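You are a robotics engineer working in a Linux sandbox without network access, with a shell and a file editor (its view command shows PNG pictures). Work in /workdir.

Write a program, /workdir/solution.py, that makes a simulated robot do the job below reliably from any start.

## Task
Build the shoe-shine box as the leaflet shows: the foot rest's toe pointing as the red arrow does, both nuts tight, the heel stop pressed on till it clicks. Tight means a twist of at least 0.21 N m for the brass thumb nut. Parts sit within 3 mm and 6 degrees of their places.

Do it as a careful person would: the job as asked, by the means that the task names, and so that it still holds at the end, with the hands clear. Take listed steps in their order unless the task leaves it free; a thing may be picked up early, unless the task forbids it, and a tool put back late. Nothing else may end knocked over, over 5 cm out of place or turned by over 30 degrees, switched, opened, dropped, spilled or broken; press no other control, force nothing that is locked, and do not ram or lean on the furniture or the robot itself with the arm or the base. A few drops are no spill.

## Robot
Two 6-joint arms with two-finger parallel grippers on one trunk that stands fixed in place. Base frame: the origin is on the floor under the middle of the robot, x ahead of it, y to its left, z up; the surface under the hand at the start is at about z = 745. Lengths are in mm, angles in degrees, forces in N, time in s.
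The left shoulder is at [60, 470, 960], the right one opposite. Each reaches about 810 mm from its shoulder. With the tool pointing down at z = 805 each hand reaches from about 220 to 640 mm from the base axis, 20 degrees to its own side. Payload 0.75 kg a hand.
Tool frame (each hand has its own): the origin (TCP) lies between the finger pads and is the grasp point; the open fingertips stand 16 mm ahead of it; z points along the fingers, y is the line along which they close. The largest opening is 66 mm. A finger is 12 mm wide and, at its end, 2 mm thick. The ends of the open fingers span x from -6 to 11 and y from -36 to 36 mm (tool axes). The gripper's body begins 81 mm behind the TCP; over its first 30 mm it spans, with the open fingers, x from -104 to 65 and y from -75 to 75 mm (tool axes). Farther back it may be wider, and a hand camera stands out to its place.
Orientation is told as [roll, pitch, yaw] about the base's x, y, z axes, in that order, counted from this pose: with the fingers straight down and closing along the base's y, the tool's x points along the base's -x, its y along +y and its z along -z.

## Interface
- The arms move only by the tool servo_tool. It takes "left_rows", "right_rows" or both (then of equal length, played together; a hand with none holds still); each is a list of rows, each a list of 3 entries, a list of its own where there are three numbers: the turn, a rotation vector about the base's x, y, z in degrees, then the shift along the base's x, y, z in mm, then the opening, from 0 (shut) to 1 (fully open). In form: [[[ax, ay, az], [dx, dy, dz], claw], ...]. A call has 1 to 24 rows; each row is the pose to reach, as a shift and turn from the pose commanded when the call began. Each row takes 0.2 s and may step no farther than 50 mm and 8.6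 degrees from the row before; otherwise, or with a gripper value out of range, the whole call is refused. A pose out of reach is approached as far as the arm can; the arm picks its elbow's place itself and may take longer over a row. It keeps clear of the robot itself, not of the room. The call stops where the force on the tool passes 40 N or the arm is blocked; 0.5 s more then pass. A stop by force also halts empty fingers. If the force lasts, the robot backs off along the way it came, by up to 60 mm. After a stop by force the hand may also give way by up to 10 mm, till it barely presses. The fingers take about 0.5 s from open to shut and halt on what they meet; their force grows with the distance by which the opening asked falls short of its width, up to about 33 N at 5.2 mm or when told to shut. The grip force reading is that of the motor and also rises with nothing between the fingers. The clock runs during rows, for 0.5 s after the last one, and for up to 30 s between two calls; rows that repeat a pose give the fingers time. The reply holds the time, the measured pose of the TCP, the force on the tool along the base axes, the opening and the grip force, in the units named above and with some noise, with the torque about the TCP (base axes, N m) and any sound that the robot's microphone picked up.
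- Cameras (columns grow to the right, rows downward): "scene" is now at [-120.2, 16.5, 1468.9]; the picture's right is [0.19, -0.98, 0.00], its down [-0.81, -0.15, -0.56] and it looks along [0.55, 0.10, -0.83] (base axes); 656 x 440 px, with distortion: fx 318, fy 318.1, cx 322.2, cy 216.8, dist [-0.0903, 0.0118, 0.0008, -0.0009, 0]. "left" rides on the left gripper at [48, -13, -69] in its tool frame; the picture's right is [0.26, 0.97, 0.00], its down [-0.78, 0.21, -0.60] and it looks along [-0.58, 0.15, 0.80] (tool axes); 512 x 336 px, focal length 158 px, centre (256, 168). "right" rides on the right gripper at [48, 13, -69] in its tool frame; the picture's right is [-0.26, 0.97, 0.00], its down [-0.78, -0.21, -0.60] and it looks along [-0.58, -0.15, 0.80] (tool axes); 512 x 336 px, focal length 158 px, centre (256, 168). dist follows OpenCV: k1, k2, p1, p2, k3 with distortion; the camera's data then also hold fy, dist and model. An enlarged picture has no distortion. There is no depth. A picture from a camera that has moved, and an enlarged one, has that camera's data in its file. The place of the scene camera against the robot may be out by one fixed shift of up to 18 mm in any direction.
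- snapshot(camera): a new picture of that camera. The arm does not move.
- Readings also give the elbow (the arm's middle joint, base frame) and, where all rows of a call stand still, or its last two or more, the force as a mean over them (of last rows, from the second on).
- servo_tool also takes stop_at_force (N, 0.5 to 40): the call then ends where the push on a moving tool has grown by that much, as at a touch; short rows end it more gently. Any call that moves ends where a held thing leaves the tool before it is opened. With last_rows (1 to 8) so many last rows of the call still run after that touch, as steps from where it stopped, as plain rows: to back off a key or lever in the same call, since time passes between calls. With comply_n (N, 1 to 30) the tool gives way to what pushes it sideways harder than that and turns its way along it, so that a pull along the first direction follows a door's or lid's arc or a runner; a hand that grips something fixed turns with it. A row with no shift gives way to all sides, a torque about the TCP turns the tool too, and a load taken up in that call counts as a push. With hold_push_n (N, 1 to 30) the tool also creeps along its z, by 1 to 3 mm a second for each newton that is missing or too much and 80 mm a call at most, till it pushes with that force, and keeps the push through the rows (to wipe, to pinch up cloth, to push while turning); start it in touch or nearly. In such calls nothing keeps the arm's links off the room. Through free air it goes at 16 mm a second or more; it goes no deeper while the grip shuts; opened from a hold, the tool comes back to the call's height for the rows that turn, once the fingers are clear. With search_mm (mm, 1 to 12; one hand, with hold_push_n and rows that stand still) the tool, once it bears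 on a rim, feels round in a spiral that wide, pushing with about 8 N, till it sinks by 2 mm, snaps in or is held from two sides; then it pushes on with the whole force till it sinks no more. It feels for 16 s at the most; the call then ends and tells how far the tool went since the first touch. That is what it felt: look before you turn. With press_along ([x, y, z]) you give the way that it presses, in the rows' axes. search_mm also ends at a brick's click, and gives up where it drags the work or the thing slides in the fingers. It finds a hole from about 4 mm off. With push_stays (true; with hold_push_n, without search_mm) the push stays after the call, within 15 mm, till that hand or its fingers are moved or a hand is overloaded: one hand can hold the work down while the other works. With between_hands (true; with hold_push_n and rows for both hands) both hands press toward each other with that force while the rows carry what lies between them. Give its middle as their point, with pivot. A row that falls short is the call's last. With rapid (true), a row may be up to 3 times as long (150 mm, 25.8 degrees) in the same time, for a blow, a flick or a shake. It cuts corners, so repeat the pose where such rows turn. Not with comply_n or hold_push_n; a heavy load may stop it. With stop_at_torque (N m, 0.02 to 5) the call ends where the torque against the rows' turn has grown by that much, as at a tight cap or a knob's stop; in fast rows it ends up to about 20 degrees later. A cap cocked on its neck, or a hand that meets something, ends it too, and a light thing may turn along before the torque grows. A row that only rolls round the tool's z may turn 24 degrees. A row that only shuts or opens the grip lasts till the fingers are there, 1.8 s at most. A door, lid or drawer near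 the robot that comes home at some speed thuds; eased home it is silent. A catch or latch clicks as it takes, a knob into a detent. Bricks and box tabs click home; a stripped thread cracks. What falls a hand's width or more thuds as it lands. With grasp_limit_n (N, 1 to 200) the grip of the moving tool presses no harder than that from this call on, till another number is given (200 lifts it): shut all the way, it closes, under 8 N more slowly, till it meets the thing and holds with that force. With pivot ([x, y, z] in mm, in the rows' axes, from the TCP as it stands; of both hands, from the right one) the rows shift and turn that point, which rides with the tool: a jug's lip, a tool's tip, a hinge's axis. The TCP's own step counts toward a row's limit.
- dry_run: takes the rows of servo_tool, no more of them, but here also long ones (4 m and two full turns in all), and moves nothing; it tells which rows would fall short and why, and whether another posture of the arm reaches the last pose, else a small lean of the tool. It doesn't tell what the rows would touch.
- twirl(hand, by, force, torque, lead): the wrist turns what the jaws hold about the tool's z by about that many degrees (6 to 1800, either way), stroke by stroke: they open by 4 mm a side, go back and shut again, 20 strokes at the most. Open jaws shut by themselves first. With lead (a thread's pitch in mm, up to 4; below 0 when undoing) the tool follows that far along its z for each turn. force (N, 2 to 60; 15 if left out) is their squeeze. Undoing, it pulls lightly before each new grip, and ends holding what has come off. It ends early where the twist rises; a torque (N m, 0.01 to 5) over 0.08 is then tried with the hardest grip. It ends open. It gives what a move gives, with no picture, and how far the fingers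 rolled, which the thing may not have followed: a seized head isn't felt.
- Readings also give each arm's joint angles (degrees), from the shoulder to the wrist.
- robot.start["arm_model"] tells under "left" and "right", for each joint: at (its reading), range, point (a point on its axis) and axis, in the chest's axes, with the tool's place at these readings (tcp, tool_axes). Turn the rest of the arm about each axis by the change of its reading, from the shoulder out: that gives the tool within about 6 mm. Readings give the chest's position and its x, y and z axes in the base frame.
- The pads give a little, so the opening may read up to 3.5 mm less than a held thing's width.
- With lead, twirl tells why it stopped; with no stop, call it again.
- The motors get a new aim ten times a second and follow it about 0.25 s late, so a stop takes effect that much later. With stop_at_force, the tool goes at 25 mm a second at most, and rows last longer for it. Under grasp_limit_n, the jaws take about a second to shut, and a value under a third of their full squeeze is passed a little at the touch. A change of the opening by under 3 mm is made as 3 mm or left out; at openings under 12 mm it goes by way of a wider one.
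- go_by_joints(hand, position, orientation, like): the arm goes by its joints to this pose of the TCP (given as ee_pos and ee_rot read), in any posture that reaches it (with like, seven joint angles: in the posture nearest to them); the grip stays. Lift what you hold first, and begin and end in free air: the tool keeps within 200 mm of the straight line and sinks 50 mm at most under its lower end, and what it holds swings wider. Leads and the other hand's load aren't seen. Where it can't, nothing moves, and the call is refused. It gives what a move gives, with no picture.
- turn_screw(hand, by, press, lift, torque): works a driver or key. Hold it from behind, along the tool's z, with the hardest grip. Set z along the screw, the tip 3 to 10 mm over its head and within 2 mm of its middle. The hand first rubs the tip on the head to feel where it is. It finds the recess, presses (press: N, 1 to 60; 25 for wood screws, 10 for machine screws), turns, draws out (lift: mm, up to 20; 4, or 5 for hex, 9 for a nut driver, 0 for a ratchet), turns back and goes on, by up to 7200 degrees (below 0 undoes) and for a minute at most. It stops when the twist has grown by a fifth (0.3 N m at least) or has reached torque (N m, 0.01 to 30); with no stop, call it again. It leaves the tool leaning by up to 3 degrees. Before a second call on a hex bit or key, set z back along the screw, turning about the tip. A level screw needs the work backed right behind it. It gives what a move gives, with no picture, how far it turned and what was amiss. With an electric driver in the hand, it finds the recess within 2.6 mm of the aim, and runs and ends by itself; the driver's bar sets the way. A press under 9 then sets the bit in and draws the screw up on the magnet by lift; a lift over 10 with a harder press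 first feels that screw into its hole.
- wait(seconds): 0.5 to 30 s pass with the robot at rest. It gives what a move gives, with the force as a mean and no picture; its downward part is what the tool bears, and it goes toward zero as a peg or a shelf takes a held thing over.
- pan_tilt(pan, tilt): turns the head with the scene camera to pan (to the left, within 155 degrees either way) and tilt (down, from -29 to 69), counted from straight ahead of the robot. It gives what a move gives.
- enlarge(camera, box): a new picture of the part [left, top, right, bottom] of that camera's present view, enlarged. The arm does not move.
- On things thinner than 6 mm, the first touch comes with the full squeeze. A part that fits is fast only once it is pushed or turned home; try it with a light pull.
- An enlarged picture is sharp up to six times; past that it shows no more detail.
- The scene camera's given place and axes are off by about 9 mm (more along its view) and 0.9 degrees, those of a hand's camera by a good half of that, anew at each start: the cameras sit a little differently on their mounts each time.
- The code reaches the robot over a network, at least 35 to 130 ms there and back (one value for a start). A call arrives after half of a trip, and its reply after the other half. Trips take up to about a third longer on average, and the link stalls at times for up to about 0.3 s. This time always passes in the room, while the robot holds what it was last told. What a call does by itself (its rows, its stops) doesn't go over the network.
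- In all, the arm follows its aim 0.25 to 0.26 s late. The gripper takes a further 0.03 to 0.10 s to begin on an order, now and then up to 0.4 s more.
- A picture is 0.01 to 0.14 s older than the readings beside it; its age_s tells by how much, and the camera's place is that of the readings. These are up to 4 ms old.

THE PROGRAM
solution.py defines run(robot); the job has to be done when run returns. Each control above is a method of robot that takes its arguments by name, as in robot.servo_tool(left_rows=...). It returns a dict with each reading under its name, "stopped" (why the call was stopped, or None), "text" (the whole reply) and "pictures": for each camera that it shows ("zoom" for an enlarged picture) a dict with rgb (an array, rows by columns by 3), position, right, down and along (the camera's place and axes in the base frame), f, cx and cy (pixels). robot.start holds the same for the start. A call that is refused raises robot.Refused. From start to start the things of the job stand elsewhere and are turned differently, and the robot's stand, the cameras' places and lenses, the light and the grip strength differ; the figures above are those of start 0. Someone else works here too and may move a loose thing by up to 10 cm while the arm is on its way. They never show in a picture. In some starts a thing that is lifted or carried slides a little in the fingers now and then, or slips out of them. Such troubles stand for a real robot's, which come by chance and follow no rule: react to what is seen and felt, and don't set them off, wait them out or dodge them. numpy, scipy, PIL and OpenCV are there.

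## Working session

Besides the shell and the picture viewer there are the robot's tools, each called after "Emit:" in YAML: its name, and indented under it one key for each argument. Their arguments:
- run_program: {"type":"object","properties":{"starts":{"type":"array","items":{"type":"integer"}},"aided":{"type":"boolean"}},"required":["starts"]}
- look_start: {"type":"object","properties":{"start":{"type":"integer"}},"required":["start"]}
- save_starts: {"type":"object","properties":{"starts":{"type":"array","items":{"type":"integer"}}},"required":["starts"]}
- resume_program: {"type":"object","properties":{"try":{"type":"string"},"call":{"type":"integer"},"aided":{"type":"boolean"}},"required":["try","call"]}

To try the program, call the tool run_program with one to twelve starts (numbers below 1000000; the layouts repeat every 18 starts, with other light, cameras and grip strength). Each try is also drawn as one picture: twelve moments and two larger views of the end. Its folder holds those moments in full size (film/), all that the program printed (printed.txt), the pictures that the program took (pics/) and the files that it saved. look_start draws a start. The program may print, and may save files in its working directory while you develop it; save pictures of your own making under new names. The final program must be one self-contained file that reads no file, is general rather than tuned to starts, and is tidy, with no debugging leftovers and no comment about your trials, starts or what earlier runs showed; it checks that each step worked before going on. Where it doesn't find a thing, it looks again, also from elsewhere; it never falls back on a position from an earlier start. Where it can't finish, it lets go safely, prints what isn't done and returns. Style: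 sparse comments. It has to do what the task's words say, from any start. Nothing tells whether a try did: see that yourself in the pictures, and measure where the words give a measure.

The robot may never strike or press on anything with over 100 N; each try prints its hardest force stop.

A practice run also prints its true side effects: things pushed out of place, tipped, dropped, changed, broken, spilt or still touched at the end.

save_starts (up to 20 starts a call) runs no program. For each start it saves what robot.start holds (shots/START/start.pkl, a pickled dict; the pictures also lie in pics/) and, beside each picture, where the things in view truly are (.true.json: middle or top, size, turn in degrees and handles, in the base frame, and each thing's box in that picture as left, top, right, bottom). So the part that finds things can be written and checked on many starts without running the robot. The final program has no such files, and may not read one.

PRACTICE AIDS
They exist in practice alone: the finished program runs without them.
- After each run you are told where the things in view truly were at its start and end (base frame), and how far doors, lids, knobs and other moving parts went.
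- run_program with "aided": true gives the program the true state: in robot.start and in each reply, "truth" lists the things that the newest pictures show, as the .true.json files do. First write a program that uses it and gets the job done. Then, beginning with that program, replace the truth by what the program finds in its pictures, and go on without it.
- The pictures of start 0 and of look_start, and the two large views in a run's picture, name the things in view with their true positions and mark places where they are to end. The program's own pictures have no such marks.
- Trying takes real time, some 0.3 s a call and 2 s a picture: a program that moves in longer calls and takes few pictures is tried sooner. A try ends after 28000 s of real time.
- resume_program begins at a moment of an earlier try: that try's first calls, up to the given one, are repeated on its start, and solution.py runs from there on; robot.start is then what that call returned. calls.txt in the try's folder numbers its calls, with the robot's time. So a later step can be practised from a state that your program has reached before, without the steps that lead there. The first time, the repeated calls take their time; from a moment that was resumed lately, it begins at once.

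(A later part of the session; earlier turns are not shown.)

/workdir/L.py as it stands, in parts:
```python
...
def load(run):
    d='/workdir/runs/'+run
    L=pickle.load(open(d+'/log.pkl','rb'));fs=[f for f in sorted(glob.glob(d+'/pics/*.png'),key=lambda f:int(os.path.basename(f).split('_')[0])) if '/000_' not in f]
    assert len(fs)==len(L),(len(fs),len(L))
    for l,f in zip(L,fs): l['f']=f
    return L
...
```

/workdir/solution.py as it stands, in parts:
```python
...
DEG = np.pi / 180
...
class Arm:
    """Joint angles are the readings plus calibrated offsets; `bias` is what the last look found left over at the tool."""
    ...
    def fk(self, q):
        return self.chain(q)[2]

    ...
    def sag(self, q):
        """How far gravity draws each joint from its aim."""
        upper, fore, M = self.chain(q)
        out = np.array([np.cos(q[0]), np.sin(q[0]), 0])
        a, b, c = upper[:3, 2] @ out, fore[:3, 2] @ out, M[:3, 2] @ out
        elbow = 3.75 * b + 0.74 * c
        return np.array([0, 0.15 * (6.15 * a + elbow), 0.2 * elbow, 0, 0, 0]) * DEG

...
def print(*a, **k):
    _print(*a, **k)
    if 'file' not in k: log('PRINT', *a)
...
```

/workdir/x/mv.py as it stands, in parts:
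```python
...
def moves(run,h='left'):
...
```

```bash
cd /workdir; cat src/i_job.py; cat x/tail.py; cat x/e3.py
```

```text
# ---------------------------------------------------------------- the job

SITES = {side: flat(302, 110 * side, TABLE_Z, np.pi / 2) for side in SIGNS}


class Job(Shop):

    def __init__(self, robot):
        super().__init__(robot)
        self.steps, self.site = leaflet_steps(), None

    def open_steps(self, kind=None):
        """What is left of the leaflet's first unfinished step, or of the step for this kind."""
        groups = ([step for step in group if not step.done and kind in (None, step.kind)] for group in self.steps)
        return next((group for group in groups if group), [])

    def staging(self, thing, moves, keep_off=()):
        steps = self.open_steps(thing.kind)
        site = SITES[steps[0].side] @ HALF_TURNS[int(yaw_of(self.floor.world) < 0)]
        floor = self.floor.world if self.site == steps[0].side else site
        keep_off = list(keep_off) + [M for side, M in SITES.items() if side < (self.site or 2)]
        return staged_move(self.arms, moves, thing, floor, steps, self.present(), self.table, keep_off)

    def shift(self, thing, move):
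        """Makes a planned move: to a place in the box or to a spot on the table."""
        if move.arm.held or self.approach(move.arm, thing, move.grasp):
            if not move.arm.held:
                self.pick(move.arm, thing, move.grasp)
            if isinstance(move.target, tuple):
                self.insert(move.arm, *move.target)
            else:
                self.put(move.arm, move.target)

    def bring_floor(self, worker):
        if stretch(worker, self.floor.world) > 550:
            plan = floor_move(self.arms, worker, self.floor, self.present())
            if plan is None:
                raise Setback("the box can't be brought within reach")
            legs, in_way = plan
            for thing in in_way:
                move = self.staging(thing, picks(self.arms, thing, self.present()), [M for poses, _ in legs for M in poses[::2]])
                if move:
                    return self.shift(thing, move)
            for poses, holds in legs:
                self.carry(poses, holds)
            if in_way:
                self.resurvey()
        self.site = worker.side

    def place_one(self, steps):
        """Fits the handiest part, or first brings it to a better place."""
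        things, floor, fitted = self.present(), self.floor.world, [step.part for group in self.steps for step in group]
        parts = [t for t in things if t.kind == steps[0].kind and t not in fitted]
        if not parts:
            raise Setback("a %s is not to be found" % steps[0].kind)
        parts = [t for t in parts if t.parent is self.floor] or parts
        options = {t: picks(self.arms, t, things) for t in parts}
        direct = [(m, t) for t in parts for m in [direct_move(options[t], t, floor, steps, things)] if m]
        move, thing = min(direct, key=lambda o: o[0].cost, default=(None, None))
        if steps[0].kind not in WALLS and (move is None or move.cost > 1.5):
            for t in [thing] if move else sorted(parts, key=lambda t: options[t][0].cost if options[t] else np.inf):
                staged = self.staging(t, options[t])
                if staged and (move is None or staged.cost + 0.3 < move.cost):
                    return self.shift(t, staged)
        if move:
            return self.shift(thing, move)
        for thing in parts:
            stroke = rake_move(self.arms, thing, things)
            if stroke:
                return self.rake(thing, stroke)
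        raise Setback("a %s can't be taken" % steps[0].kind)

    def go_on_with(self, arm):
        """Plans anew for a part that is still in the hand."""
        thing = arm.held
        moves = [Move(0, arm, arm.grasp._replace(pose=inv(thing.local), cost=0), None)]
        steps = self.open_steps()
        move = thing.kind == steps[0].kind and self.site == steps[0].side and direct_move(moves, thing, self.floor.world, steps, self.present())
        if thing.kind not in WALLS and (not move or arm.tries > 1):
            move = self.staging(thing, moves)
        if not move:
            raise Setback("there is no place for the %s" % thing.kind)
        arm.tries += 1
        self.shift(thing, move)

    def advance(self):
        steps = self.open_steps()
        for arm in self.arms:
            if arm.held:
                return self.go_on_with(arm)
        if self.site != steps[0].side:
            return self.bring_floor(self.arms[steps[0].side < 0])
        for step in steps:
            if step.part:
                return self.tighten(step) if step.kind == "nut" else self.press_heel(step)
        self.place_one(steps)

    def build(self):
        if not self.things:
            self.prepare()
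        setbacks, trouble = 0, False
        for _ in range(120):
            if not self.open_steps() or setbacks > 6:
                break
            try:
                if trouble:
                    self.recover()
                    trouble = False
                self.checkpoint()
                self.advance()
            except Setback as setback:
                print("Setback:", setback)
                setbacks, trouble = setbacks + 1, True


def run(robot):
    Job(robot).build()


# ======== DEV TAIL
import os, pickle, time, traceback, sys
np.set_printoptions(precision=2, suppress=True, linewidth=200)
DUMP = True
_U6 = np.array([1, 1, 1, DEG, DEG, DEG])
_S = {'n': 0, 'img': 0, 'depth': 0, 'shop': None, 'quiet': 0, 't': 0}
def log(*a):
    with open('log.txt', 'a') as f: print('%4d' % _S['n'], ' ' * _S['depth'], *a, file=f)
def p6(M): return '[%s]' % ' '.join('%.1f' % v for v in untwist(M) / _U6)
def pf(M): return '(%.1f %.1f %.1f y%.1f t%.1f)' % (*M[:3, 3], yaw_of(M) / DEG, acos(abs(M[2, 2])) / DEG)
class _Robot:
    def __init__(s, r): s.r, s.start, s.Refused = r, r.start, r.Refused
    def __getattr__(s, k):
        f = getattr(s.r, k)
        def g(*a, **kw):
            _S['n'] += 1
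            rep = f(*a, **kw)
            with open('replies.txt', 'a') as o: print(_S['n'], k, {x: y for x, y in kw.items() if 'rows' not in x}, rep.get('text'), file=o)
            if rep.get('stopped'): log('STOPPED', k, rep['stopped'])
            for line in (rep.get('text') or '').split('\n'):
                if any(w in line.lower() for w in ('sound', 'heard', 'click', 'thud')): log('SOUND', line[:150])
            _S['t'] = rep.get('time', _S['t'])
            if rep.get('truth') and rep.get('pictures'): _S['truth'] = rep['truth']
            return rep
        return g
def _draw(v, es):
    o = (255 * (np.clip(v.rgb[:, :, ::-1], 0, 255) / 255) ** .7).astype('u1').copy()
    for e in es:
        if e.view is v and e.count:
            for u, k in zip(e.uv, (e.weight * np.exp(-.5 * (e.offset / 1.3) ** 2)).max(1)):
                cv2.circle(o, tuple(np.round(u * 16).astype(int)), 6, (0, 255, 0) if k > .3 else (0, 0, 255), -1, cv2.LINE_8, 4)
    return o
_fit = fit
def fit(pairs, free, things=(), reach=None, rounds=(6, 4)):
    before = {f: f.local for f in free}
    if DUMP and not _S['quiet'] and len(free) > 1:
        os.makedirs('dump', exist_ok=True); _P(open('dump/%03d.pkl' % (_S['img'] + 1), 'wb')).dump((pairs, free, list(things), reach))
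    es, cov = _fit(pairs, free, things, reach, rounds)
    if not _S['quiet']:
        _S['img'] += 1; os.makedirs('ov', exist_ok=True)
        views = list(dict.fromkeys(v for v, _ in pairs))
        for k, v in enumerate(views): cv2.imwrite('ov/%03d_%d.jpg' % (_S['img'], k), _draw(v, es), [1, 88])
        sh = {}
        for e in es: sh.setdefault(e.thing, []).append(e)
        log('fit#%d' % _S['img'], ' '.join('%s:%.2f/%d' % ((t.kind or 'x')[:4], sum(e.support() for e in x) / max(sum(e.count for e in x), 1), sum(e.count for e in x)) for t, x in list(sh.items()) if sum(e.count for e in x) > 30),
            '|', ' '.join('%s%s' % ((f.kind or 'T')[:4], p6(inv(before[f]) @ f.local)) for f in list(free)[:3]))
    return es, cov
def _hush(f):
    def g(*a, **k):
        _S['quiet'] += 1
        try: return f(*a, **k)
        finally: _S['quiet'] -= 1
    return g
locate = _hush(locate); Bench.refit_post = _hush(Bench.refit_post)
def truth(self, point, *names):
    self.scene_picture(around(point, 60, 30))
    for t in _S.get('truth', []):
        if any(n in t['name'] for n in names): log('TRUE', {k: v for k, v in t.items() if k not in ('box', 'size')})
def _short(x):
    if isinstance(x, Arm): return x.name[0].upper()
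    if isinstance(x, Frame): return '%s%s' % (x.kind, pf(x.world))
    if isinstance(x, Grasp): return 'g' + pf(x.pose)
    if isinstance(x, Step): return x.kind
    if isinstance(x, np.ndarray) and x.shape == (4, 4): return pf(x)
    if isinstance(x, (bool, np.bool_, str, int, type(None))): return str(x)
    if isinstance(x, float): return '%.2f' % x
    return '.'
def _wrap(cls, name):
    f = getattr(cls, name)
    def g(self, *a, **k):
        log(name, *map(_short, a), 't%.0f c%.0f' % (_S['t'], time.process_time())); _S['depth'] += 1
        try:
            r = f(self, *a, **k)
            if isinstance(r, (bool, np.bool_, float)): log('->', _short(r))
            return r
        finally: _S['depth'] -= 1
    setattr(cls, name, g)
for _n in 'calibrate_mounts first_survey calibrate_joints inspect approach pick put insert verify carry bring_floor let_go thread_in seat tighten press_heel recover search resurvey rake go_on_with park centre_on twist_home reach_to_touch'.split():
    if hasattr(Job, _n): _wrap(Job, _n)
_print = print
def print(*a, **k):
    _print(*a, **k)
    if 'file' not in k: log('PRINT', *a)
_straight = Rig.straight
def _straight2(self, arm, M, *a, **k):
    _straight(self, arm, M, *a, **k)
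    W = arm.tool.world; P = np.eye(4) if arm.held is None else arm.held.local
    log('  mv', 'miss', (W @ P)[:3, 3] - (M @ P)[:3, 3], rotvec(W[:3, :3] @ M[:3, :3].T) / DEG, 'F', arm.force, 'w', arm.width)
Rig.straight = _straight2
def _after(name):
    f = getattr(Rig, name)
    def g(self, arm, *a, **k):
        f(self, arm, *a, **k); log('  ' + name, arm.name[0], '%.0f' % (a[0] / DEG if name == 'roll' else a[1][-1]), 'twist %.2f' % arm.twist, 'F', arm.force, self.other(arm).force, 'w', arm.width, pf(inv(self.floor.world) @ arm.tool.world @ pose(TIP, DOWN)))
    setattr(Rig, name, g)
_after('roll'); _after('lean')
_send = Rig.send
def _send2(self, aims, **k):
    d = {a.name: dict(n=_S['n'] + 1, aim0=a.aim.copy(), r0=a.reading.copy(), track=np.array(t), slack=a.slack.copy(), play=a.play.copy(), off=a.offsets.copy(), held=a.held and a.held.kind, opening=a.opening, k=k) for a, t in aims.items()}
    try: _send(self, aims, **k)
    finally:
        for a in aims: d[a.name].update(r1=a.reading.copy(), F=a.force, w=a.width)
        with open('moves.pkl', 'ab') as f: pickle.dump(d, f)
Rig.send = _send2
_align = Shop.align
def _align2(self, arm, goal, *a, **k):
    r = _align(self, arm, goal, *a, **k); log('  off', p6(inv(goal) @ inv(self.floor.world) @ arm.held.world)); return r
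Shop.align = _align2
_verify = Job.verify
def _verify2(self, arm, thing, step, M):
    sight = self.sight
    def spy(*a, **k):
        r = sight(*a, **k); C = pose(thing.model.centre); log('  PLACED', thing.kind, p6(inv(M @ C) @ thing.local @ C), '%.2f' % r[thing]); return r
    self.sight = spy
    try: _verify(self, arm, thing, step, M)
    finally: del self.sight
    if step.part is None: log('  NOT ACCEPTED')
Job.verify = _verify2
class _P(pickle.Pickler):
    def persistent_id(s, o):
        if isinstance(o, Model): return ('m', ([k for k, m in {**MODELS, 'BODY': BODY, 'LINK': LINK, 'PLATE': BASE_PLATE.model}.items() if m is o] or [round(2 * o.solids[1][:, 1].min())])[0])
        if isinstance(o, np.ndarray) and o.ndim == 3 and o.size > 1e5: return ('i', cv2.imencode('.jpg', o.round().astype('u1'), [1, 98, cv2.IMWRITE_JPEG_SAMPLING_FACTOR, cv2.IMWRITE_JPEG_SAMPLING_FACTOR_444])[1].tobytes())
        if o is EYE: return ('c', 'EYE')
        if isinstance(o, _Robot): return ('r', 0)
        if isinstance(o, type) and globals().get(o.__name__) is o and o.__name__ in ('View', 'Frame', 'Arm', 'Job', 'Grasp', 'Step', 'Move', 'Gate'): return ('c', o.__name__)
    def reducer_override(s, o):
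        if type(o) in (View, Frame, Arm, Job, Step): return object.__new__, (type(o),), o.__dict__
        if type(o) in (Grasp, Gate, Move): return type(o), tuple(o)
        return NotImplemented
def load_state(path, robot=None):
    u = pickle.Unpickler(open(path, 'rb'))
    class U(pickle.Unpickler):
        def persistent_load(s, i): return cv2.imdecode(np.frombuffer(i[1], 'u1'), 1).astype('f4') if i[0] == 'i' else ({**MODELS, 'BODY': BODY, 'LINK': LINK, 'PLATE': BASE_PLATE.model}.get(i[1]) or blind_fingers(i[1])) if i[0] == 'm' else robot if i[0] == 'r' else globals()[i[1]]
    return U(open(path, 'rb')).load()
def _checkpoint(self, extra=None):
    os.makedirs('ck', exist_ok=True); rep = self.reply; self.reply = {k: v for k, v in rep.items() if k != 'pictures'}
    _P(open('ck/%d.pkl' % _S['n'], 'wb')).dump((self, _S['n'], extra or _S.get('extra'))); self.reply = rep; log('CK')
Shop.checkpoint = _checkpoint
def run(robot):
    r = _Robot(robot); _S['t'] = 0
    try:
        if RESUME:
            shop, _S['n'], extra = min((load_state('/workdir/' + p, r) for p in RESUME.split(',')), key=lambda s: abs(s[0].reply['time'] - robot.start.get('time', 0)))
            shop.__dict__.setdefault('clicked', False)
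            for g, g2 in zip(shop.steps, leaflet_steps()):
                for s, s2 in zip(g, g2): s.proud = s2.proud; s.__dict__.setdefault('done', s.part is not None)
            if 'left_ee_pos' in robot.start: shop.take(robot.start)
            _S['shop'] = shop
            if 'experiment' in globals(): return experiment(shop, extra)
        else: shop = _S['shop'] = Job(r)
        shop.build()
    except Exception as e:
        log(traceback.format_exc()); print('EXC', repr(e))
    _print('placed', sum(s.done for g in _S['shop'].steps for s in g), 'of 18')
    log('END t%.0f c%.0f' % (_S['t'], time.process_time()))
def experiment(self, extra):
    step, M = extra; arm = self.arms[1]
    self.insert(arm, step, M); truth(self, apply(self.floor.world, (0, 0, 170)), 'foot', 'floor')
    self.build(); truth(self, apply(self.floor.world, (0, 0, 170)), 'foot', 'floor')
```

```bash
cd /workdir; grep -v "fit#" runs/025_start0/log.txt | cut -c1-210 | sed -n 1,175p
```

```text
 573  insert R nut (-112.0 0.0 133.0 y-60.0 t0.0) t0 c1
 579     off [0.3 0.2 7.3 0.1 -2.0 0.1]
 579   CK
 579   thread_in R (-112.0 0.0 133.0 y81.3 t0.0) . t926 c4
 583      off [-0.5 0.2 -3.1 0.7 -1.2 -0.1]
 585   let_go R floor(301.3 -111.3 745.0 y89.9 t0.1) t947 c7
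 588   verify R nut(302.2 -223.8 883.5 y-108.7 t0.3) nut (-112.0 0.0 138.7 y81.3 t0.0) t951 c7
 591      PLACED nut [-0.6 0.2 0.6 0.5 -0.8 81.7] 0.54
 592  TRUE {'name': 'shine box floor', 'centre': [299.0, -111.0, 817.0], 'yaw': 90.0, 'tilt': 0, 'foot_top_z': [745.0, 888.0]}
 592  TRUE {'name': 'sole-shaped foot rest', 'centre': [708.0, -248.0, 756.0], 'yaw': -175.0, 'tilt': 0, 'foot_top_z': [745.0, 767.0]}
 592  CK
 592  tighten nut t951 c9
 595   centre_on R nut 26 t965 c10
 599      mv miss [ 0.45 -0.07 -0.07] [-0.09 -0.03 -0.07] F [ 1.8  1.1 -1. ] w 39.0
 599    -> 6.17
 599   centre_on R nut t969 c12
 603      mv miss [0.16 1.39 0.44] [ 0.17 -0.07  0.31] F [0.2 0.7 2. ] w 39.0
 604      mv miss [-0.82 -0.14  0.03] [-0.17  0.22  0.3 ] F [ 0.4  1.1 -0.5] w 39.0
 604    -> 6.23
 606     roll r 280 twist 0.08 F [-0.2 -1.9  2.5] [ 0.5 -0.2 -0.1] w 28.7 (-111.0 0.2 137.0 y175.8 t0.6)
 609     roll r -280 twist -0.05 F [-0.5 -1.4 -0.1] [-0.6 -0.7  0. ] w 38.8 (-115.1 -2.5 137.1 y95.8 t0.8)
 611     roll r 280 twist 0.08 F [-0.8 -0.5  0.5] [ 1.  -0.3 -0.6] w 28.1 (-111.2 1.1 136.7 y176.3 t0.8)
 614     roll r -279 twist -0.09 F [-0.1  0.5  0.1] [-0.4  0.   0.1] w 39.1 (-115.5 -2.0 136.8 y95.7 t1.0)
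 614   centre_on R nut t1000 c15
 618      mv miss [ 0.26 -0.18  0.83] [ 0.04  0.04 -0.  ] F [ 3.1  2.7 -0.5] w 39.1
 618    -> 4.67
 620     roll r 280 twist 0.02 F [ 2.9  1.3 -0.1] [-0.4 -0.4  0.3] w 28.9 (-108.7 0.3 138.1 y176.9 t0.2)
 623     roll r -280 twist -0.05 F [-0.9 -1.5 -0.5] [ 0.   0.2 -0.2] w 38.8 (-112.5 -3.0 138.2 y96.9 t0.0)
 625     roll r 280 twist 0.05 F [1.3 0.4 1.8] [ 0.4 -0.1  0.7] w 28.9 (-109.0 0.5 137.7 y177.7 t0.1)
 628     roll r -279 twist -0.06 F [ 0.7  0.2 -0.7] [-0.2 -0.5  0.6] w 39.0 (-112.6 -3.6 137.7 y96.6 t0.2)
 628   centre_on R nut t1037 c21
 631    -> 3.16
 633     roll r 280 twist 0.07 F [ 0.8  0.1 -0.8] [ 0.3 -0.7  0.6] w 28.1 (-108.3 -0.4 137.5 y178.0 t0.2)
 636     roll r -279 twist -0.05 F [ 0.9  1.4 -0.1] [-0.1 -0.1 -0.7] w 39.1 (-111.9 -4.8 137.6 y96.8 t0.2)
 638     roll r 280 twist 0.01 F [ 0.7 -0.7 -0.4] [-0.5 -0.3  0.1] w 28.7 (-108.4 -0.4 137.0 y177.4 t0.2)
 641     roll r -280 twist -0.01 F [ 0.1 -0.7 -0.5] [ 0.2  0.1 -0.3] w 38.6 (-111.7 -4.2 137.0 y97.0 t0.2)
 641   centre_on R nut t1070 c26
 644    -> 1.57
 646   STOPPED servo_tool stopped in row 21 (right hand): the torque grew by the amount asked; the commanded pose is now the measured one
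 646     roll r 280 twist -0.19 F [0.4 1.3 1.5] [-0.6  0.9 -0.1] w 29.1 (-109.2 2.8 136.4 y-129.5 t0.1)
 649     roll r -227 twist -0.02 F [-0.6 -0.6 -1.1] [0.5 0.2 0.1] w 39.0 (-110.7 -7.1 142.0 y97.0 t0.7)
 649   centre_on R nut t1090 c32
 653      mv miss [3.   3.06 5.43] [-0.85  0.03  0.7 ] F [ 3.6  2.7 -1.5] w 39.0
 654      mv miss [2.84 1.96 6.74] [-1.11  0.02  0.65] F [ 1.6  2.3 -1. ] w 39.0
 654    -> 0.85
 655   twist_home R 0.33 t1098 c37
 656      roll r 5 twist 0.24 F [ 2.4  1.3 -0.3] [ 0.2 -0.6  0.1] w 28.1 (-111.9 -7.6 144.1 y92.7 t1.0)
 657      roll r 5 twist 0.24 F [ 1.4 -0.5  0.5] [-0.5  0.8  0.2] w 28.1 (-112.5 -7.5 144.1 y88.1 t1.0)
 658      roll r 5 twist 0.28 F [ 0.3 -1.3 -0.3] [-0.1  0.4 -0.5] w 28.1 (-112.8 -7.1 144.2 y82.9 t1.0)
 659      roll r 5 twist 0.27 F [-0.8 -1.4 -0.1] [ 0.9 -0.3 -0.6] w 28.1 (-113.4 -7.0 144.1 y77.8 t1.0)
 660      roll r 5 twist 0.30 F [ 0.2 -1.3  0. ] [0.1 0.  0.6] w 28.1 (-113.8 -6.7 144.1 y73.3 t1.1)
 661      roll r 5 twist 0.37 F [ 0.1 -1.4 -0.5] [-0.9  0.8 -0.4] w 28.1 (-114.3 -6.6 144.1 y68.0 t1.0)
 662      roll r 5 twist 0.37 F [ 0.2 -1.3  0.8] [-0.2 -0.4  0.5] w 28.1 (-114.9 -6.2 143.8 y63.4 t1.1)
 662    -> True
 665  CK
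 665  approach R nut(275.8 -324.7 745.0 y-0.2 t0.0) g(0.0 0.0 19.5 y0.0 t0.0) t1110 c38
 667   inspect R nut(275.8 -324.7 745.0 y-0.2 t0.0) t1118 c38
 668    -> True
 668   -> True
 668  pick R nut(275.2 -324.7 746.1 y-7.3 t0.1) g(0.0 0.0 19.5 y0.0 t0.0) t1118 c39
 670     mv miss [-0.44  1.63  3.28] [0.81 0.3  0.72] F [-1.6 -2.3  0.9] w 42.2
 671     mv miss [-0.38  2.34  3.55] [0.97 0.3  0.71] F [-0.3  0.3  0.8] w 42.2
 672     mv miss [0.04 2.19 3.1 ] [0.94 0.17 0.99] F [1.6 0.2 1.9] w 42.2
 673     mv miss [-0.93  0.8   2.5 ] [0.7  0.2  0.59] F [ 0.5 -0.1  0.5] w 42.2
 674     mv miss [-1.42  1.57  2.87] [0.7  0.38 1.2 ] F [-1.7 -2.1  2.2] w 42.2
 678  insert R nut (112.0 0.0 133.0 y-30.0 t0.0) t1130 c39
 684     off [-1.8 -4.9 5.6 1.0 -0.0 1.5]
 684   CK
 684   thread_in R (112.0 0.0 133.0 y113.5 t0.0) . t1141 c46
 688      off [-3.2 -3.7 -0.1 0.6 0.1 0.5]
 692      off [-0.2 -0.3 -1.1 1.2 -2.7 0.4]
 696      off [0.5 -0.1 -3.5 0.4 0.1 0.7]
 698   let_go R floor(300.7 -112.8 745.0 y89.1 t0.1) t1197 c69
 701   verify R nut(302.5 -0.9 883.5 y-76.8 t1.0) nut (112.0 0.0 138.7 y113.5 t0.0) t1200 c69
 704      PLACED nut [0.3 0.1 0.6 0.0 -0.2 78.5] 0.58
 704  CK
 704  tighten nut t1200 c75
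 707   centre_on R nut 26 t1218 c75
 711      mv miss [2.84 3.28 2.66] [-1.03  0.04  0.17] F [4.  6.  0.7] w 39.1
 712      mv miss [2.45 3.51 0.86] [-0.85  0.06  0.18] F [3.5 8.2 0.7] w 39.1
 712    -> 5.98
 712   centre_on R nut t1228 c83
 716      mv miss [ 1.98  3.94 10.98] [-0.12 -0.26  0.33] F [1.  3.7 1.3] w 39.1
 717      mv miss [ 1.58  4.04 10.67] [-0.06 -0.16  0.32] F [0.8 2.9 0.4] w 39.1
 717    -> 6.05
 719     roll r 280 twist 0.06 F [2.3 7.  0.6] [-0.2 -1.  -1.1] w 27.6 (125.4 3.5 147.5 y-163.0 t2.4)
 722     roll r -279 twist -0.04 F [-1.1 -2.  -0.4] [-0.8 -0.6  0.7] w 38.6 (127.4 0.5 152.0 y116.7 t1.6)
 726     roll r 0 twist -0.02 F [-3.1 -6.2 -1.3] [0.1 0.4 0. ] w 39.0 (129.7 -1.2 156.7 y116.7 t0.9)
 726   centre_on R nut t1257 c91
 729  PRINT Setback: the box is not where it was
 729  recover t1257 c99
 729   resurvey t1257 c99
 729    park L t1257 c99
 731    park R t1272 c99
 739    search t1282 c110
 739  CK
 739  tighten nut t1282 c110
 744   centre_on R nut 26 t1312 c110
 748      mv miss [0.5  4.28 2.33] [-0.74  0.26  0.51] F [ 1.4  3.1 -0.7] w 39.0
 749      mv miss [0.69 4.68 2.83] [-0.69  0.23  0.71] F [ 1.5  3.3 -1.3] w 39.0
 749    -> 1.07
 749   centre_on R nut t1319 c115
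 753      mv miss [ 1.63  5.65 12.47] [-0.29 -0.06  0.45] F [-3.6 -2.4 22.6] w 39.5
 754      mv miss [ 1.63  5.64 12.47] [-0.28 -0.04  0.49] F [-3.5 -2.7 22.4] w 39.5
 754    -> 1.02
 758     roll r 1 twist 0.06 F [-1.5 -3.1  0. ] [-0.7  0.3 -0.2] w 39.0 (99.2 1.7 153.4 y-55.6 t0.2)
 758   centre_on R nut t1331 c120
 762      mv miss [ 0.57  9.76 13.25] [ 0.76 -0.82  0.76] F [-0.6  2.6 11.5] w 39.0
 763      mv miss [ 0.67  9.85 13.13] [ 0.53 -0.6   1.03] F [-1.7  0.2 23. ] w 39.1
 763    -> 1.13
 767     roll r 2 twist 0.06 F [-1.4 -2.7  0. ] [-0.9  1.1 -0.2] w 39.0 (98.7 1.8 151.7 y-56.1 t0.1)
 767   centre_on R nut t1343 c125
 771      mv miss [ 1.75 10.29 12.95] [ 0.68 -0.68  0.74] F [-0.4  2.7 13.8] w 39.0
 772      mv miss [ 1.64  9.97 12.83] [ 0.52 -0.56  1.13] F [-2.5  0.9 24. ] w 39.1
 772    -> 1.02
 776     roll r 2 twist 0.01 F [-2.  -2.6 -0.3] [-0.5 -0.4  0.5] w 39.0 (97.3 2.7 150.7 y-56.3 t0.1)
 776   centre_on R nut t1355 c130
 780      mv miss [ 3.33 11.8  13.15] [ 1.17 -1.18  0.82] F [ 1.1  4.1 14. ] w 38.8
 781      mv miss [ 3.33 12.   13.05] [ 1.08 -1.03  1.23] F [-1.9  0.1 22.2] w 39.1
 781    -> 0.92
 782   STOPPED servo_tool stopped in row 1 (right hand): the force on the tool passed its limit at 40 N (the readings are from after the stop); the commanded pose is now the measured one
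 782  PRINT Setback: the right arm was stopped: stopped in row 1 (right hand): the force on the tool passed its limit at 40 N (the readings are from after the stop); the commanded pose is now the measured one
 782  recover t1364 c136
 782   resurvey t1364 c136
 782    park L t1364 c136
 784    park R t1372 c136
 792    search t1382 c138
 792  CK
 792  tighten nut t1382 c138
 797   centre_on R nut 26 t1404 c139
 801      mv miss [ 1.3   5.05 -0.65] [ 1.21 -0.21  0.37] F [-1.9 -1.7 -1.4] w 39.0
 802      mv miss [ 0.16  3.7  -0.66] [0.71 0.07 0.27] F [ 2.1  2.  -1.3] w 39.0
 802    -> 1.00
 802   centre_on R nut t1411 c144
 806      mv miss [1.31 3.1  0.62] [ 0.6  -0.01 -0.19] F [1.3 0.3 1.7] w 39.0
 807      mv miss [-0.16  1.6  -0.51] [ 0.24  0.17 -0.07] F [ 2.4  2.9 -0.9] w 39.0
 807    -> 1.00
 809   STOPPED servo_tool stopped in row 2 (right hand): the torque grew by the amount asked; the commanded pose is now the measured one
 809     roll r 280 twist -0.30 F [-0.2  1.1  0. ] [1.1 0.3 0. ] w 28.3 (110.3 3.9 136.7 y-59.7 t0.3)
 812     roll r -0 twist -0.00 F [-0.2 -0.6 -0.4] [0.7 0.2 0.4] w 39.1 (108.0 3.3 136.8 y-59.0 t0.9)
 812   centre_on R nut t1424 c149
 816      mv miss [-0.38  1.73 -1.05] [0.41 0.29 0.58] F [ 0.  -0.1 -2.3] w 39.1
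 817      mv miss [-0.1   2.46 -1.4 ] [ 0.54 -0.04  0.51] F [2.6 2.4 0.6] w 39.1
 817    -> 0.97
 818   twist_home R 0.31 t1433 c155
 819      roll r 5 twist 0.32 F [ 2.  -1.3 -0.6] [-0.1  0.7 -0.4] w 28.1 (110.5 3.6 135.9 y-62.5 t0.1)
 820      roll r 5 twist 0.40 F [ 0.7 -1.3 -0.3] [ 0.5 -0.1 -0.5] w 28.1 (111.0 3.5 135.9 y-67.2 t0.0)
 821      roll r 5 twist 0.41 F [ 0.9 -2.2  0. ] [0.7 0.6 0.2] w 28.3 (111.3 3.5 135.9 y-72.2 t0.0)
 821    -> True
 824  CK
 824  approach R pillar(477.6 -337.7 745.0 y1.1 t0.0) g(3.9 1.0 40.0 y0.0 t0.0) t1440 c160
 826   inspect R pillar(477.6 -337.7 745.0 y1.1 t0.0) t1451 c160
 827    -> True
 827   -> True
 827  pick R pillar(477.6 -337.2 745.8 y3.3 t0.1) g(3.9 1.0 40.0 y0.0 t0.0) t1451 c160
 829     mv miss [-1.45  2.98 -1.2 ] [-0.78  1.39  0.58] F [ 4.2  1.  -1.7] w 39.1
 830     mv miss [-1.16  3.38 -0.91] [-0.68  1.38  0.59] F [ 2.8  1.2 -1.6] w 39.1
 831     mv miss [-0.26  3.33  0.68] [-0.78  1.18  0.74] F [1.  1.5 1.8] w 39.1
 832     mv miss [-0.35  2.82  0.69] [-0.93  1.22  0.75] F [ 2.8  1.4 -0.1] w 39.1
 833     mv miss [-0.18  3.8   1.17] [-0.71  1.27  0.76] F [ 4.8  0.6 -1.7] w 39.1
 837  insert R pillar (45.0 0.0 133.0 y150.0 t0.0) t1462 c160
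 842     off [2.3 5.4 10.4 -0.7 0.9 0.5]
 842   CK
 842   thread_in R (45.0 0.0 133.0 y150.0 t0.0) . t1467 c166
 846      off [3.7 1.9 0.0 -0.7 1.3 0.4]
 850      off [0.4 0.2 -3.5 -0.9 1.7 0.2]
 850   seat R (45.0 0.0 133.0 y150.0 t0.0) t1490 c180
 851      mv miss [0.38 1.72 4.11] [-1.12  0.29  0.88] F [0.2 0.4 3.5] w 26.4
 854      off [-0.0 0.1 1.3 -1.9 3.9 0.9]
 858      off [0.3 0.2 0.7 -1.0 2.1 0.2]
 858   let_go R floor(289.9 -86.3 745.8 y-107.2 t0.2) t1509 c194
 861   verify R pillar(276.8 -129.0 880.1 y43.2 t3.6) pillar (45.0 0.0 133.0 y150.0 t0.0) t1521 c194
 864      PLACED pillar [0.2 -0.3 0.2 0.2 -0.1 0.4] 0.74
 864  CK
 864  approach R pillar(392.0 -299.2 745.0 y0.0 t0.0) g(3.9 1.0 40.0 y0.0 t0.0) t1521 c204
```

```bash
cd /workdir; grep -n -A16 "^646 \|^716 " runs/025_start0/replies.txt | cut -c1-260 | head -60; cat > t46.py <<'E'
import pickle,numpy as np
from solution import *
f=open('runs/025_start0/moves.pkl','rb')
arm=Arm('right')
while True:
    try: d=pickle.load(f)
    except EOFError: break
    if 'right' not in d: continue
    m=d['right']
    if 595<m['n']<735:
        aim=m['track'][-1]; r=m['r1']; q=r+m['off']
        pred=aim+arm.sag(q)
        print(m['n'],'r-aim-sag',(r-pred)/DEG,'slack',m['slack'].round(0),'play',m['play'][:,0]/DEG, 'dp',arm.fk(r)[:3,3]-arm.fk(pred)[:3,3], 'q',(r/DEG).round(0))
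E
python3 t46.py
```

```text
1027:646 servo_tool {'stop_at_torque': 0.12} time: 1084.9
1028-left_ee_pos: [268.5, 214.6, 1075.2]
1029-left_ee_rot: [5.3, -59.0, -87.5]
1030-left_wrist_force: [-0.6, 0.9, -0.1]
1031-left_wrist_torque: [-0.04, 0.0, 0.03]
1032-left_grip_width: 25.5
1033-left_grip_force: 0.0
1034-left_joint angles: [25.2, -28.0, 0.0, 132.5, 62.0, 53.7, -88.7]
1035-left_elbow: [-19.9, 508.0, 1252.9]
1036-right_ee_pos: [295.0, -226.4, 898.4]
1037-right_ee_rot: [-0.5, 1.1, -43.0]
1038-right_wrist_force: [0.4, 1.3, 1.5]
1039-right_wrist_torque: [-0.12, 0.13, -0.19]
1040-right_grip_width: 29.1
1041-right_grip_force: 33.4
1042-right_joint angles: [45.3, 4.7, 0.0, 116.6, 1.4, 59.2, 87.6]
1043-right_elbow: [119.0, -410.0, 1254.0]
--
1978:716 servo_tool {} time: 1238.3
1979-left_ee_pos: [268.5, 214.6, 1075.2]
1980-left_ee_rot: [5.3, -59.0, -87.5]
1981-left_wrist_force: [0.6, 0.4, -0.3]
1982-left_wrist_torque: [-0.01, -0.03, -0.03]
1983-left_grip_width: 25.5
1984-left_grip_force: 0.0
1985-left_joint angles: [25.2, -28.0, 0.0, 132.5, 62.0, 53.7, -88.7]
1986-left_elbow: [-19.9, 508.0, 1252.9]
1987-right_ee_pos: [304.2, 2.3, 910.9]
1988-right_ee_rot: [-0.5, -1.6, -158.1]
1989-right_wrist_force: [1.0, 3.7, 1.3]
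1990-right_wrist_torque: [-0.04, -0.05, 0.01]
1991-right_grip_width: 39.1
1992-right_grip_force: 0.1
1993-right_joint angles: [62.1, 39.7, 0.0, 58.3, 1.4, 82.8, -140.0]
1994-right_elbow: [171.0, -260.0, 1152.7]
599 r-aim-sag [-0.33  0.57 -0.51 -0.01  0.11  0.  ] slack [ 1. -1.  1. -1. -1.  1.] play [-0.04 -0.07 -0.09 -0.05 -0.04  0.14] dp [ 3.    0.24 -0.98] q [  45.    3.  113.    1.   64. -138.]
603 r-aim-sag [ 0.17 -0.59 -0.58 -0.13 -0.01  0.14] slack [-0.  1.  1.  1. -1. -1.] play [-0.05 -0.07 -0.09 -0.08 -0.04  0.17] dp [2.56 3.47 6.07] q [  45.    5.  116.    1.   59. -139.]
604 r-aim-sag [ 0.28  0.28 -0.55  0.1   0.14 -0.32] slack [-1. -1.  1. -1.  1.  1.] play [-0.05 -0.06 -0.15 -0.08 -0.06  0.17] dp [0.43 3.26 0.79] q [  45.    5.  116.    1.   60. -139.]
605 r-aim-sag [ 0.22  0.27 -0.53  0.12  0.15 -0.3 ] slack [-1. -1.  1. -1.  1.  1.] play [-0.05 -0.06 -0.15 -0.08 -0.06  0.17] dp [0.54 2.96 0.79] q [  45.    5.  116.    1.   60. -139.]
607 r-aim-sag [-0.04 -0.08 -0.12 -0.07 -0.07  0.37] slack [0. 0. 0. 0. 0. 0.] play [-0.05 -0.06 -0.15 -0.08 -0.06  0.17] dp [1.08 0.46 0.97] q [ 45.   5. 116.   1.  60. 141.]
608 r-aim-sag [-0.04 -0.08 -0.12 -0.09 -0.31  0.27] slack [0. 0. 0. 0. 0. 0.] play [-0.05 -0.06 -0.15 -0.08 -0.06  0.17] dp [1.68 0.96 0.98] q [ 45.   5. 116.   1.  60. 141.]
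610 r-aim-sag [ 0.08 -0.08 -0.18  0.1  -0.1   0.18] slack [0. 0. 0. 0. 0. 0.] play [-0.05 -0.06 -0.15 -0.08 -0.06  0.17] dp [0.58 1.65 1.28] q [  45.    5.  116.    1.   60. -139.]
612 r-aim-sag [-0.05 -0.08 -0.14 -0.05 -0.05  0.32] slack [0. 0. 0. 0. 0. 0.] play [-0.05 -0.06 -0.15 -0.08 -0.06  0.17] dp [1.08 0.48 1.05] q [ 45.   5. 116.   1.  60. 140.]
613 r-aim-sag [-0.07 -0.07 -0.13 -0.01 -0.14  0.14] slack [0. 0. 0. 0. 0. 0.] play [-0.05 -0.06 -0.15 -0.08 -0.06  0.17] dp [1.28 0.67 0.95] q [ 45.   5. 116.   1.  60. 140.]
618 r-aim-sag [-0.4   0.43 -0.57  0.12  0.2  -0.18] slack [ 1. -1.  1. -1. -1.  1.] play [-0.05 -0.06 -0.15 -0.08 -0.06  0.17] dp [3.14 0.33 0.03] q [  45.    5.  116.    1.   60. -139.]
619 r-aim-sag [-0.35  0.26 -0.39  0.08  0.06 -0.19] slack [ 1. -1.  1. -1. -1.  1.] play [-0.05 -0.06 -0.15 -0.08 -0.    0.17] dp [2.65 0.12 0.22] q [  45.    5.  116.    1.   60. -139.]
621 r-aim-sag [-0.03 -0.06 -0.14 -0.09 -0.03  0.44] slack [0. 0. 0. 0. 0. 0.] play [-0.05 -0.06 -0.15 -0.08 -0.    0.17] dp [1.02 0.43 0.98] q [ 45.   5. 116.   1.  59. 141.]
622 r-aim-sag [-0.06 -0.06 -0.12 -0.09 -0.24  0.32] slack [0. 0. 0. 0. 0. 0.] play [-0.05 -0.06 -0.15 -0.08 -0.    0.17] dp [1.62 0.74 0.89] q [ 45.   5. 116.   1.  59. 141.]
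624 r-aim-sag [-0.02 -0.07 -0.17 -0.04  0.08  0.43] slack [0. 0. 0. 0. 0. 0.] play [-0.05 -0.06 -0.15 -0.08 -0.    0.17] dp [0.72 0.43 1.18] q [  45.    5.  116.    1.   60. -139.]
626 r-aim-sag [-0.05 -0.06 -0.14 -0.08 -0.    0.27] slack [0. 0. 0. 0. 0. 0.] play [-0.05 -0.06 -0.15 -0.08 -0.    0.17] dp [1.04 0.33 0.97] q [ 45.   5. 117.   1.  59. 140.]
627 r-aim-sag [-0.07 -0.06 -0.14 -0.04 -0.09  0.1 ] slack [0. 0. 0. 0. 0. 0.] play [-0.05 -0.06 -0.15 -0.08 -0.    0.17] dp [1.24 0.53 0.97] q [ 45.   5. 117.   1.  59. 140.]
632 r-aim-sag [-0.1  -0.08 -0.13  0.06 -0.09 -0.05] slack [0. 0. 0. 0. 0. 0.] play [-0.05 -0.06 -0.15 -0.08 -0.    0.17] dp [1.14 0.54 1.06] q [  45.    5.  117.    1.   59. -139.]
634 r-aim-sag [-0.06 -0.07 -0.13 -0.06 -0.03  0.36] slack [0. 0. 0. 0. 0. 0.] play [-0.05 -0.06 -0.15 -0.08 -0.    0.17] dp [1.04 0.34 0.97] q [ 45.   5. 117.   1.  59. 140.]
635 r-aim-sag [-0.04 -0.1  -0.13 -0.09 -0.26  0.17] slack [0. 0. 0. 0. 0. 0.] play [-0.05 -0.06 -0.15 -0.08 -0.    0.17] dp [1.65 0.94 1.16] q [ 45.   5. 117.   1.  59. 140.]
637 r-aim-sag [-0.05 -0.05 -0.15 -0.14 -0.05  0.09] slack [0. 0. 0. 0. 0. 0.] play [-0.05 -0.06 -0.15 -0.08 -0.    0.17] dp [1.33 0.32 0.97] q [  45.    5.  117.    1.   59. -139.]
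639 r-aim-sag [-0.05 -0.07 -0.12 -0.08 -0.05  0.17] slack [0. 0. 0. 0. 0. 0.] play [-0.05 -0.06 -0.15 -0.08 -0.    0.17] dp [1.04 0.34 0.95] q [ 45.   5. 117.   1.  59. 140.]
640 r-aim-sag [-0.03 -0.06 -0.11 -0.05 -0.26  0.17] slack [0. 0. 0. 0. 0. 0.] play [-0.05 -0.06 -0.15 -0.08 -0.    0.17] dp [1.45 0.94 0.86] q [ 45.   5. 117.   1.  59. 140.]
645 r-aim-sag [-0.06 -0.08 -0.09 -0.04 -0.14  0.17] slack [0. 0. 0. 0. 0. 0.] play [-0.05 -0.06 -0.15 -0.08 -0.    0.17] dp [1.15 0.44 0.85] q [  45.    5.  117.    1.   59. -139.]
647 r-aim-sag [-0.05 -0.06 -0.14 -0.05  0.    0.01] slack [0. 0. 0. 0. 0. 0.] play [-0.05 -0.06 -0.15 -0.08 -0.    0.17] dp [0.95 0.33 0.96] q [ 45.   5. 117.   1.  59.  87.]
648 r-aim-sag [-0.03 -0.09 -0.18 -0.07  0.03 -0.02] slack [0. 0. 0. 0. 0. 0.] play [-0.05 -0.06 -0.15 -0.08 -0.    0.17] dp [1.04 0.53 1.35] q [ 45.   5. 117.   1.  59.  87.]
653 r-aim-sag [ 0.01  1.04 -2.43 -0.84  2.11  0.31] slack [ 1. -1.  1.  1. -1. -1.] play [-0.05 -0.06 -0.15 -0.08 -0.    0.17] dp [6.29 2.95 4.74] q [  46.    5.  115.    1.   61. -139.]
654 r-aim-sag [ 0.55  0.88 -2.49 -1.06  2.52  0.01] slack [-1. -1.  1.  1. -1.  1.] play [-0.05 -0.06 -0.15 -0.08 -0.    0.17] dp [3.81 4.07 6.03] q [  46.    5.  115.    0.   62. -139.]
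655 r-aim-sag [ 0.39  0.76 -2.26 -1.22  2.35  0.12] slack [-1. -1.  1.  1. -1.  1.] play [-0.05 -0.06 -0.15 -0.08 -0.    0.17] dp [4.4  2.55 5.72] q [  46.    5.  115.    0.   61. -138.]
663 r-aim-sag [ 0.18  0.55 -1.47 -0.01  1.86  0.27] slack [0. 0. 0. 0. 0. 0.] play [-0.05 -0.06 -0.15 -0.08 -0.    0.17] dp [0.54 2.12 3.45] q [  46.    5.  114.    1.   63. -105.]
664 r-aim-sag [ 0.1   0.63 -1.58  0.15  2.    0.29] slack [0. 0. 0. 0. 0. 0.] play [-0.05 -0.06 -0.15 -0.08 -0.    0.17] dp [0.64 2.21 3.54] q [  45.    5.  114.    1.   64. -105.]
665 r-aim-sag [-0.1   1.32 -1.54 -0.32  2.    0.04] slack [ 1. -1. -1.  1.  1. -1.] play [-0.05 -0.06 -0.15 -0.08 -0.    0.17] dp [ 1.9  -0.36 -0.26] q [  46.    3.  107.    1.   74. -105.]
666 r-aim-sag [-0.31 -0.93 -1.15  1.18  0.62 -1.86] slack [-1.  1.  1.  1. -1.  1.] play [-0.05 -0.06 -0.15 -0.08 -0.    0.17] dp [6.25 5.4  8.78] q [ 30.   1. 133.   3.  46.  30.]
669 r-aim-sag [-0.71 -1.68 -0.48  1.37  0.63 -2.16] slack [ 1.  1.  1. -1. -1.  1.] play [-0.12 -0.06 -0.2  -0.08  0.04  0.17] dp [6.18 3.28 8.7 ] q [ 33.   9. 141.   2.  30.  41.]
670 r-aim-sag [-0.78 -1.53  0.12  1.76  0.74 -2.56] slack [ 1.  1. -1. -1. -1.  1.] play [-0.22 -0.32 -0.19 -0.08  0.11  0.17] dp [1.28 0.4  6.61] q [ 33.   9. 141.   3.  30.  41.]
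671 r-aim-sag [-0.76 -1.57 -0.34  2.03  0.72 -2.76] slack [ 1.  1.  0. -1. -1.  1.] play [-0.22 -0.32 -0.19 -0.08  0.11  0.17] dp [4.25 3.07 7.92] q [ 33.   9. 141.   3.  30.  40.]
672 r-aim-sag [-0.77 -1.52 -0.54  2.09  0.51 -3.16] slack [ 1.  1.  1. -1. -1.  1.] play [-0.22 -0.32 -0.19 -0.08  0.11  0.17] dp [6.73 4.29 7.97] q [ 33.  13. 141.   3.  26.  40.]
673 r-aim-sag [-0.76 -1.7  -0.32  1.66  0.52 -2.37] slack [ 1.  1.  1. -1. -1.  1.] play [-0.22 -0.51 -0.19 -0.08  0.2   0.17] dp [5.99 3.07 8.25] q [ 33.  13. 141.   3.  26.  41.]
674 r-aim-sag [-0.64 -1.73  0.26  1.88  0.81 -3.05] slack [ 1.  1. -1. -1. -1.  1.] play [-0.22 -0.51 -0.19 -0.08  0.2   0.17] dp [0.8  0.67 7.2 ] q [ 34.  13. 141.   3.  26.  40.]
675 r-aim-sag [-0.62 -1.58  0.19  1.67  0.54 -2.65] slack [ 1.  1. -1. -1. -1.  1.] play [-0.22 -0.51 -0.19 -0.08  0.2   0.17] dp [1.8  0.97 6.71] q [ 34.  13. 141.   3.  26.  41.]
676 r-aim-sag [-0.22 -0.59 -0.23  1.04  0.79 -1.62] slack [0. 0. 0. 0. 0. 0.] play [-0.22 -0.51 -0.19 -0.08  0.2   0.17] dp [0.6  1.32 3.22] q [ 34.  13. 141.   4.  27.  39.]
677 r-aim-sag [-0.23 -0.48 -0.08  1.27  0.85 -1.86] slack [ 0. -1. -1. -1.  1.  1.] play [-0.22 -0.51 -0.19 -0.08  0.2   0.17] dp [-1.4   0.83  2.48] q [ 34.   8. 140.   5.  32.  37.]
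679 r-aim-sag [-0.16  0.66 -4.1  -0.65  2.95 -0.28] slack [ 1.  1.  1. -1. -1.  1.] play [-0.22 -0.51 -0.19 -0.08  0.2   0.17] dp [ 6.33  4.19 15.09] q [  63.   40.   57.    1.   84. -139.]
685 r-aim-sag [ 0.08  0.91 -3.86 -0.76  2.94  0.01] slack [0. 0. 0. 0. 0. 0.] play [-0.2  -0.51 -0.19 -0.34  0.2   0.17] dp [ 4.24  4.13 11.49] q [  62.   40.   58.    1.   83. -139.]
689 r-aim-sag [ 0.11  0.96 -3.74 -0.93  3.31 -0.02] slack [0. 0. 0. 0. 0. 0.] play [-0.2  -0.51 -0.19 -0.34  0.2   0.17] dp [ 3.73  2.43 10.41] q [  62.   39.   59.    1.   83. -139.]
693 r-aim-sag [-0.1   0.79 -3.01 -0.79  2.6  -0.22] slack [0. 0. 0. 0. 0. 0.] play [-0.2  -0.51 -0.19 -0.34  0.2   0.17] dp [4.9  1.67 8.27] q [  63.   38.   62.   -1.   80. -138.]
697 r-aim-sag [-0.2   0.4  -1.05 -0.87  0.95 -0.17] slack [ 1. -1.  1. -1. -1.  1.] play [-0.2  -0.51 -0.19 -0.34  0.2   0.17] dp [ 4.69 -1.31  1.58] q [ 62.  37.  63.   2.  78. 141.]
699 r-aim-sag [-0.09 -0.41 -0.38 -0.62  0.43  0.2 ] slack [0. 0. 0. 0. 0. 0.] play [-0.2  -0.51 -0.19 -0.34  0.2   0.17] dp [ 2.91 -0.82  5.66] q [ 62.  37.  63.   2.  78. 141.]
700 r-aim-sag [-0.04 -0.4  -0.79 -0.71  0.51  0.1 ] slack [0. 0. 0. 0. 0. 0.] play [-0.2  -0.51 -0.19 -0.34  0.2   0.17] dp [3.42 0.59 7.69] q [ 62.  37.  63.   2.  78. 141.]
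701 r-aim-sag [-0.08  0.83 -0.87 -0.87  0.45 -0.  ] slack [ 1. -1. -1.  0.  1.  1.] play [-0.2  -0.51 -0.19 -0.34  0.2   0.17] dp [ 4.08 -0.32 -3.18] q [ 63.  37.  55.   1.  86. 141.]
705 r-aim-sag [ 0.11  0.85 -4.24 -0.52  3.05  0.08] slack [-1.  1.  1.  1. -1. -1.] play [-0.2  -0.51 -0.19 -0.34  0.2   0.17] dp [ 3.67  5.18 13.96] q [  62.   40.   56.    2.   86. -140.]
711 r-aim-sag [ 0.14  2.24 -4.48 -0.67  3.26  0.3 ] slack [-1. -1.  1. -1. -1. -1.] play [-0.18 -0.51 -0.19 -0.36  0.2   0.17] dp [3.37 4.12 2.46] q [  62.   40.   54.    1.   87. -140.]
712 r-aim-sag [ 0.15  2.14 -3.94 -0.95  2.67 -0.15] slack [-1. -1.  1.  1. -1.  1.] play [-0.18 -0.51 -0.19 -0.51  0.2   0.17] dp [4.12 3.72 0.6 ] q [  62.   40.   55.    1.   87. -140.]
716 r-aim-sag [ 0.2   0.97 -3.82 -0.9   2.93  0.21] slack [-1. -1.  1.  1. -1. -1.] play [-0.18 -0.51 -0.19 -0.51  0.2   0.17] dp [ 3.64  4.21 10.6 ] q [  62.   40.   58.    1.   83. -140.]
717 r-aim-sag [ 0.2   0.95 -3.72 -0.78  2.84 -0.25] slack [-1. -1.  1.  1. -1.  1.] play [-0.18 -0.51 -0.19 -0.51  0.2   0.17] dp [ 3.24  4.31 10.29] q [  62.   40.   58.    2.   83. -140.]
718 r-aim-sag [-0.05  0.94 -3.65 -0.89  3.01 -0.26] slack [-1. -1.  1.  1. -1.  1.] play [-0.18 -0.51 -0.19 -0.51  0.2   0.17] dp [5.13 2.31 9.99] q [  62.   40.   58.    1.   83. -140.]
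720 r-aim-sag [-0.01 -0.21 -0.7  -0.89  0.68  0.34] slack [0. 0. 0. 0. 0. 0.] play [-0.18 -0.51 -0.19 -0.51  0.2   0.17] dp [ 3.2  -0.64  5.52] q [ 63.  39.  60.   1.  80. 140.]
721 r-aim-sag [-0.01 -0.18 -1.03 -0.89  0.68  0.3 ] slack [0. 0. 0. 0. 0. 0.] play [-0.18 -0.51 -0.19 -0.51  0.2   0.17] dp [3.81 0.57 6.93] q [ 63.  39.  60.   1.  80. 140.]
723 r-aim-sag [ 0.2   0.78 -3.31 -0.69  2.61  0.03] slack [0. 0. 0. 0. 0. 0.] play [-0.18 -0.51 -0.19 -0.51  0.2   0.17] dp [2.42 3.67 9.83] q [  63.   40.   58.    2.   82. -140.]
724 r-aim-sag [-0.19  0.16 -2.49 -0.5   2.27  0.14] slack [0. 0. 0. 0. 0. 0.] play [-0.18 -0.51 -0.19 -0.51  0.2   0.17] dp [ 4.12  0.44 11.42] q [  63.   40.   55.    2.   84. -140.]
725 r-aim-sag [-0.19  0.39 -2.89 -0.59  2.58  0.15] slack [0. 0. 0. 0. 0. 0.] play [-0.18 -0.51 -0.19 -0.51  0.2   0.17] dp [ 4.51  0.62 11.33] q [  63.   41.   55.    2.   84. -140.]
732 r-aim-sag [ 0.54  0.04 -1.25  0.82  0.92 -0.69] slack [-1. -1.  1.  1.  1.  1.] play [-0.18 -0.51 -0.19 -0.51  0.2   0.17] dp [5.24 1.7  6.47] q [-59. -17. 107.   3.  90.   0.]
```

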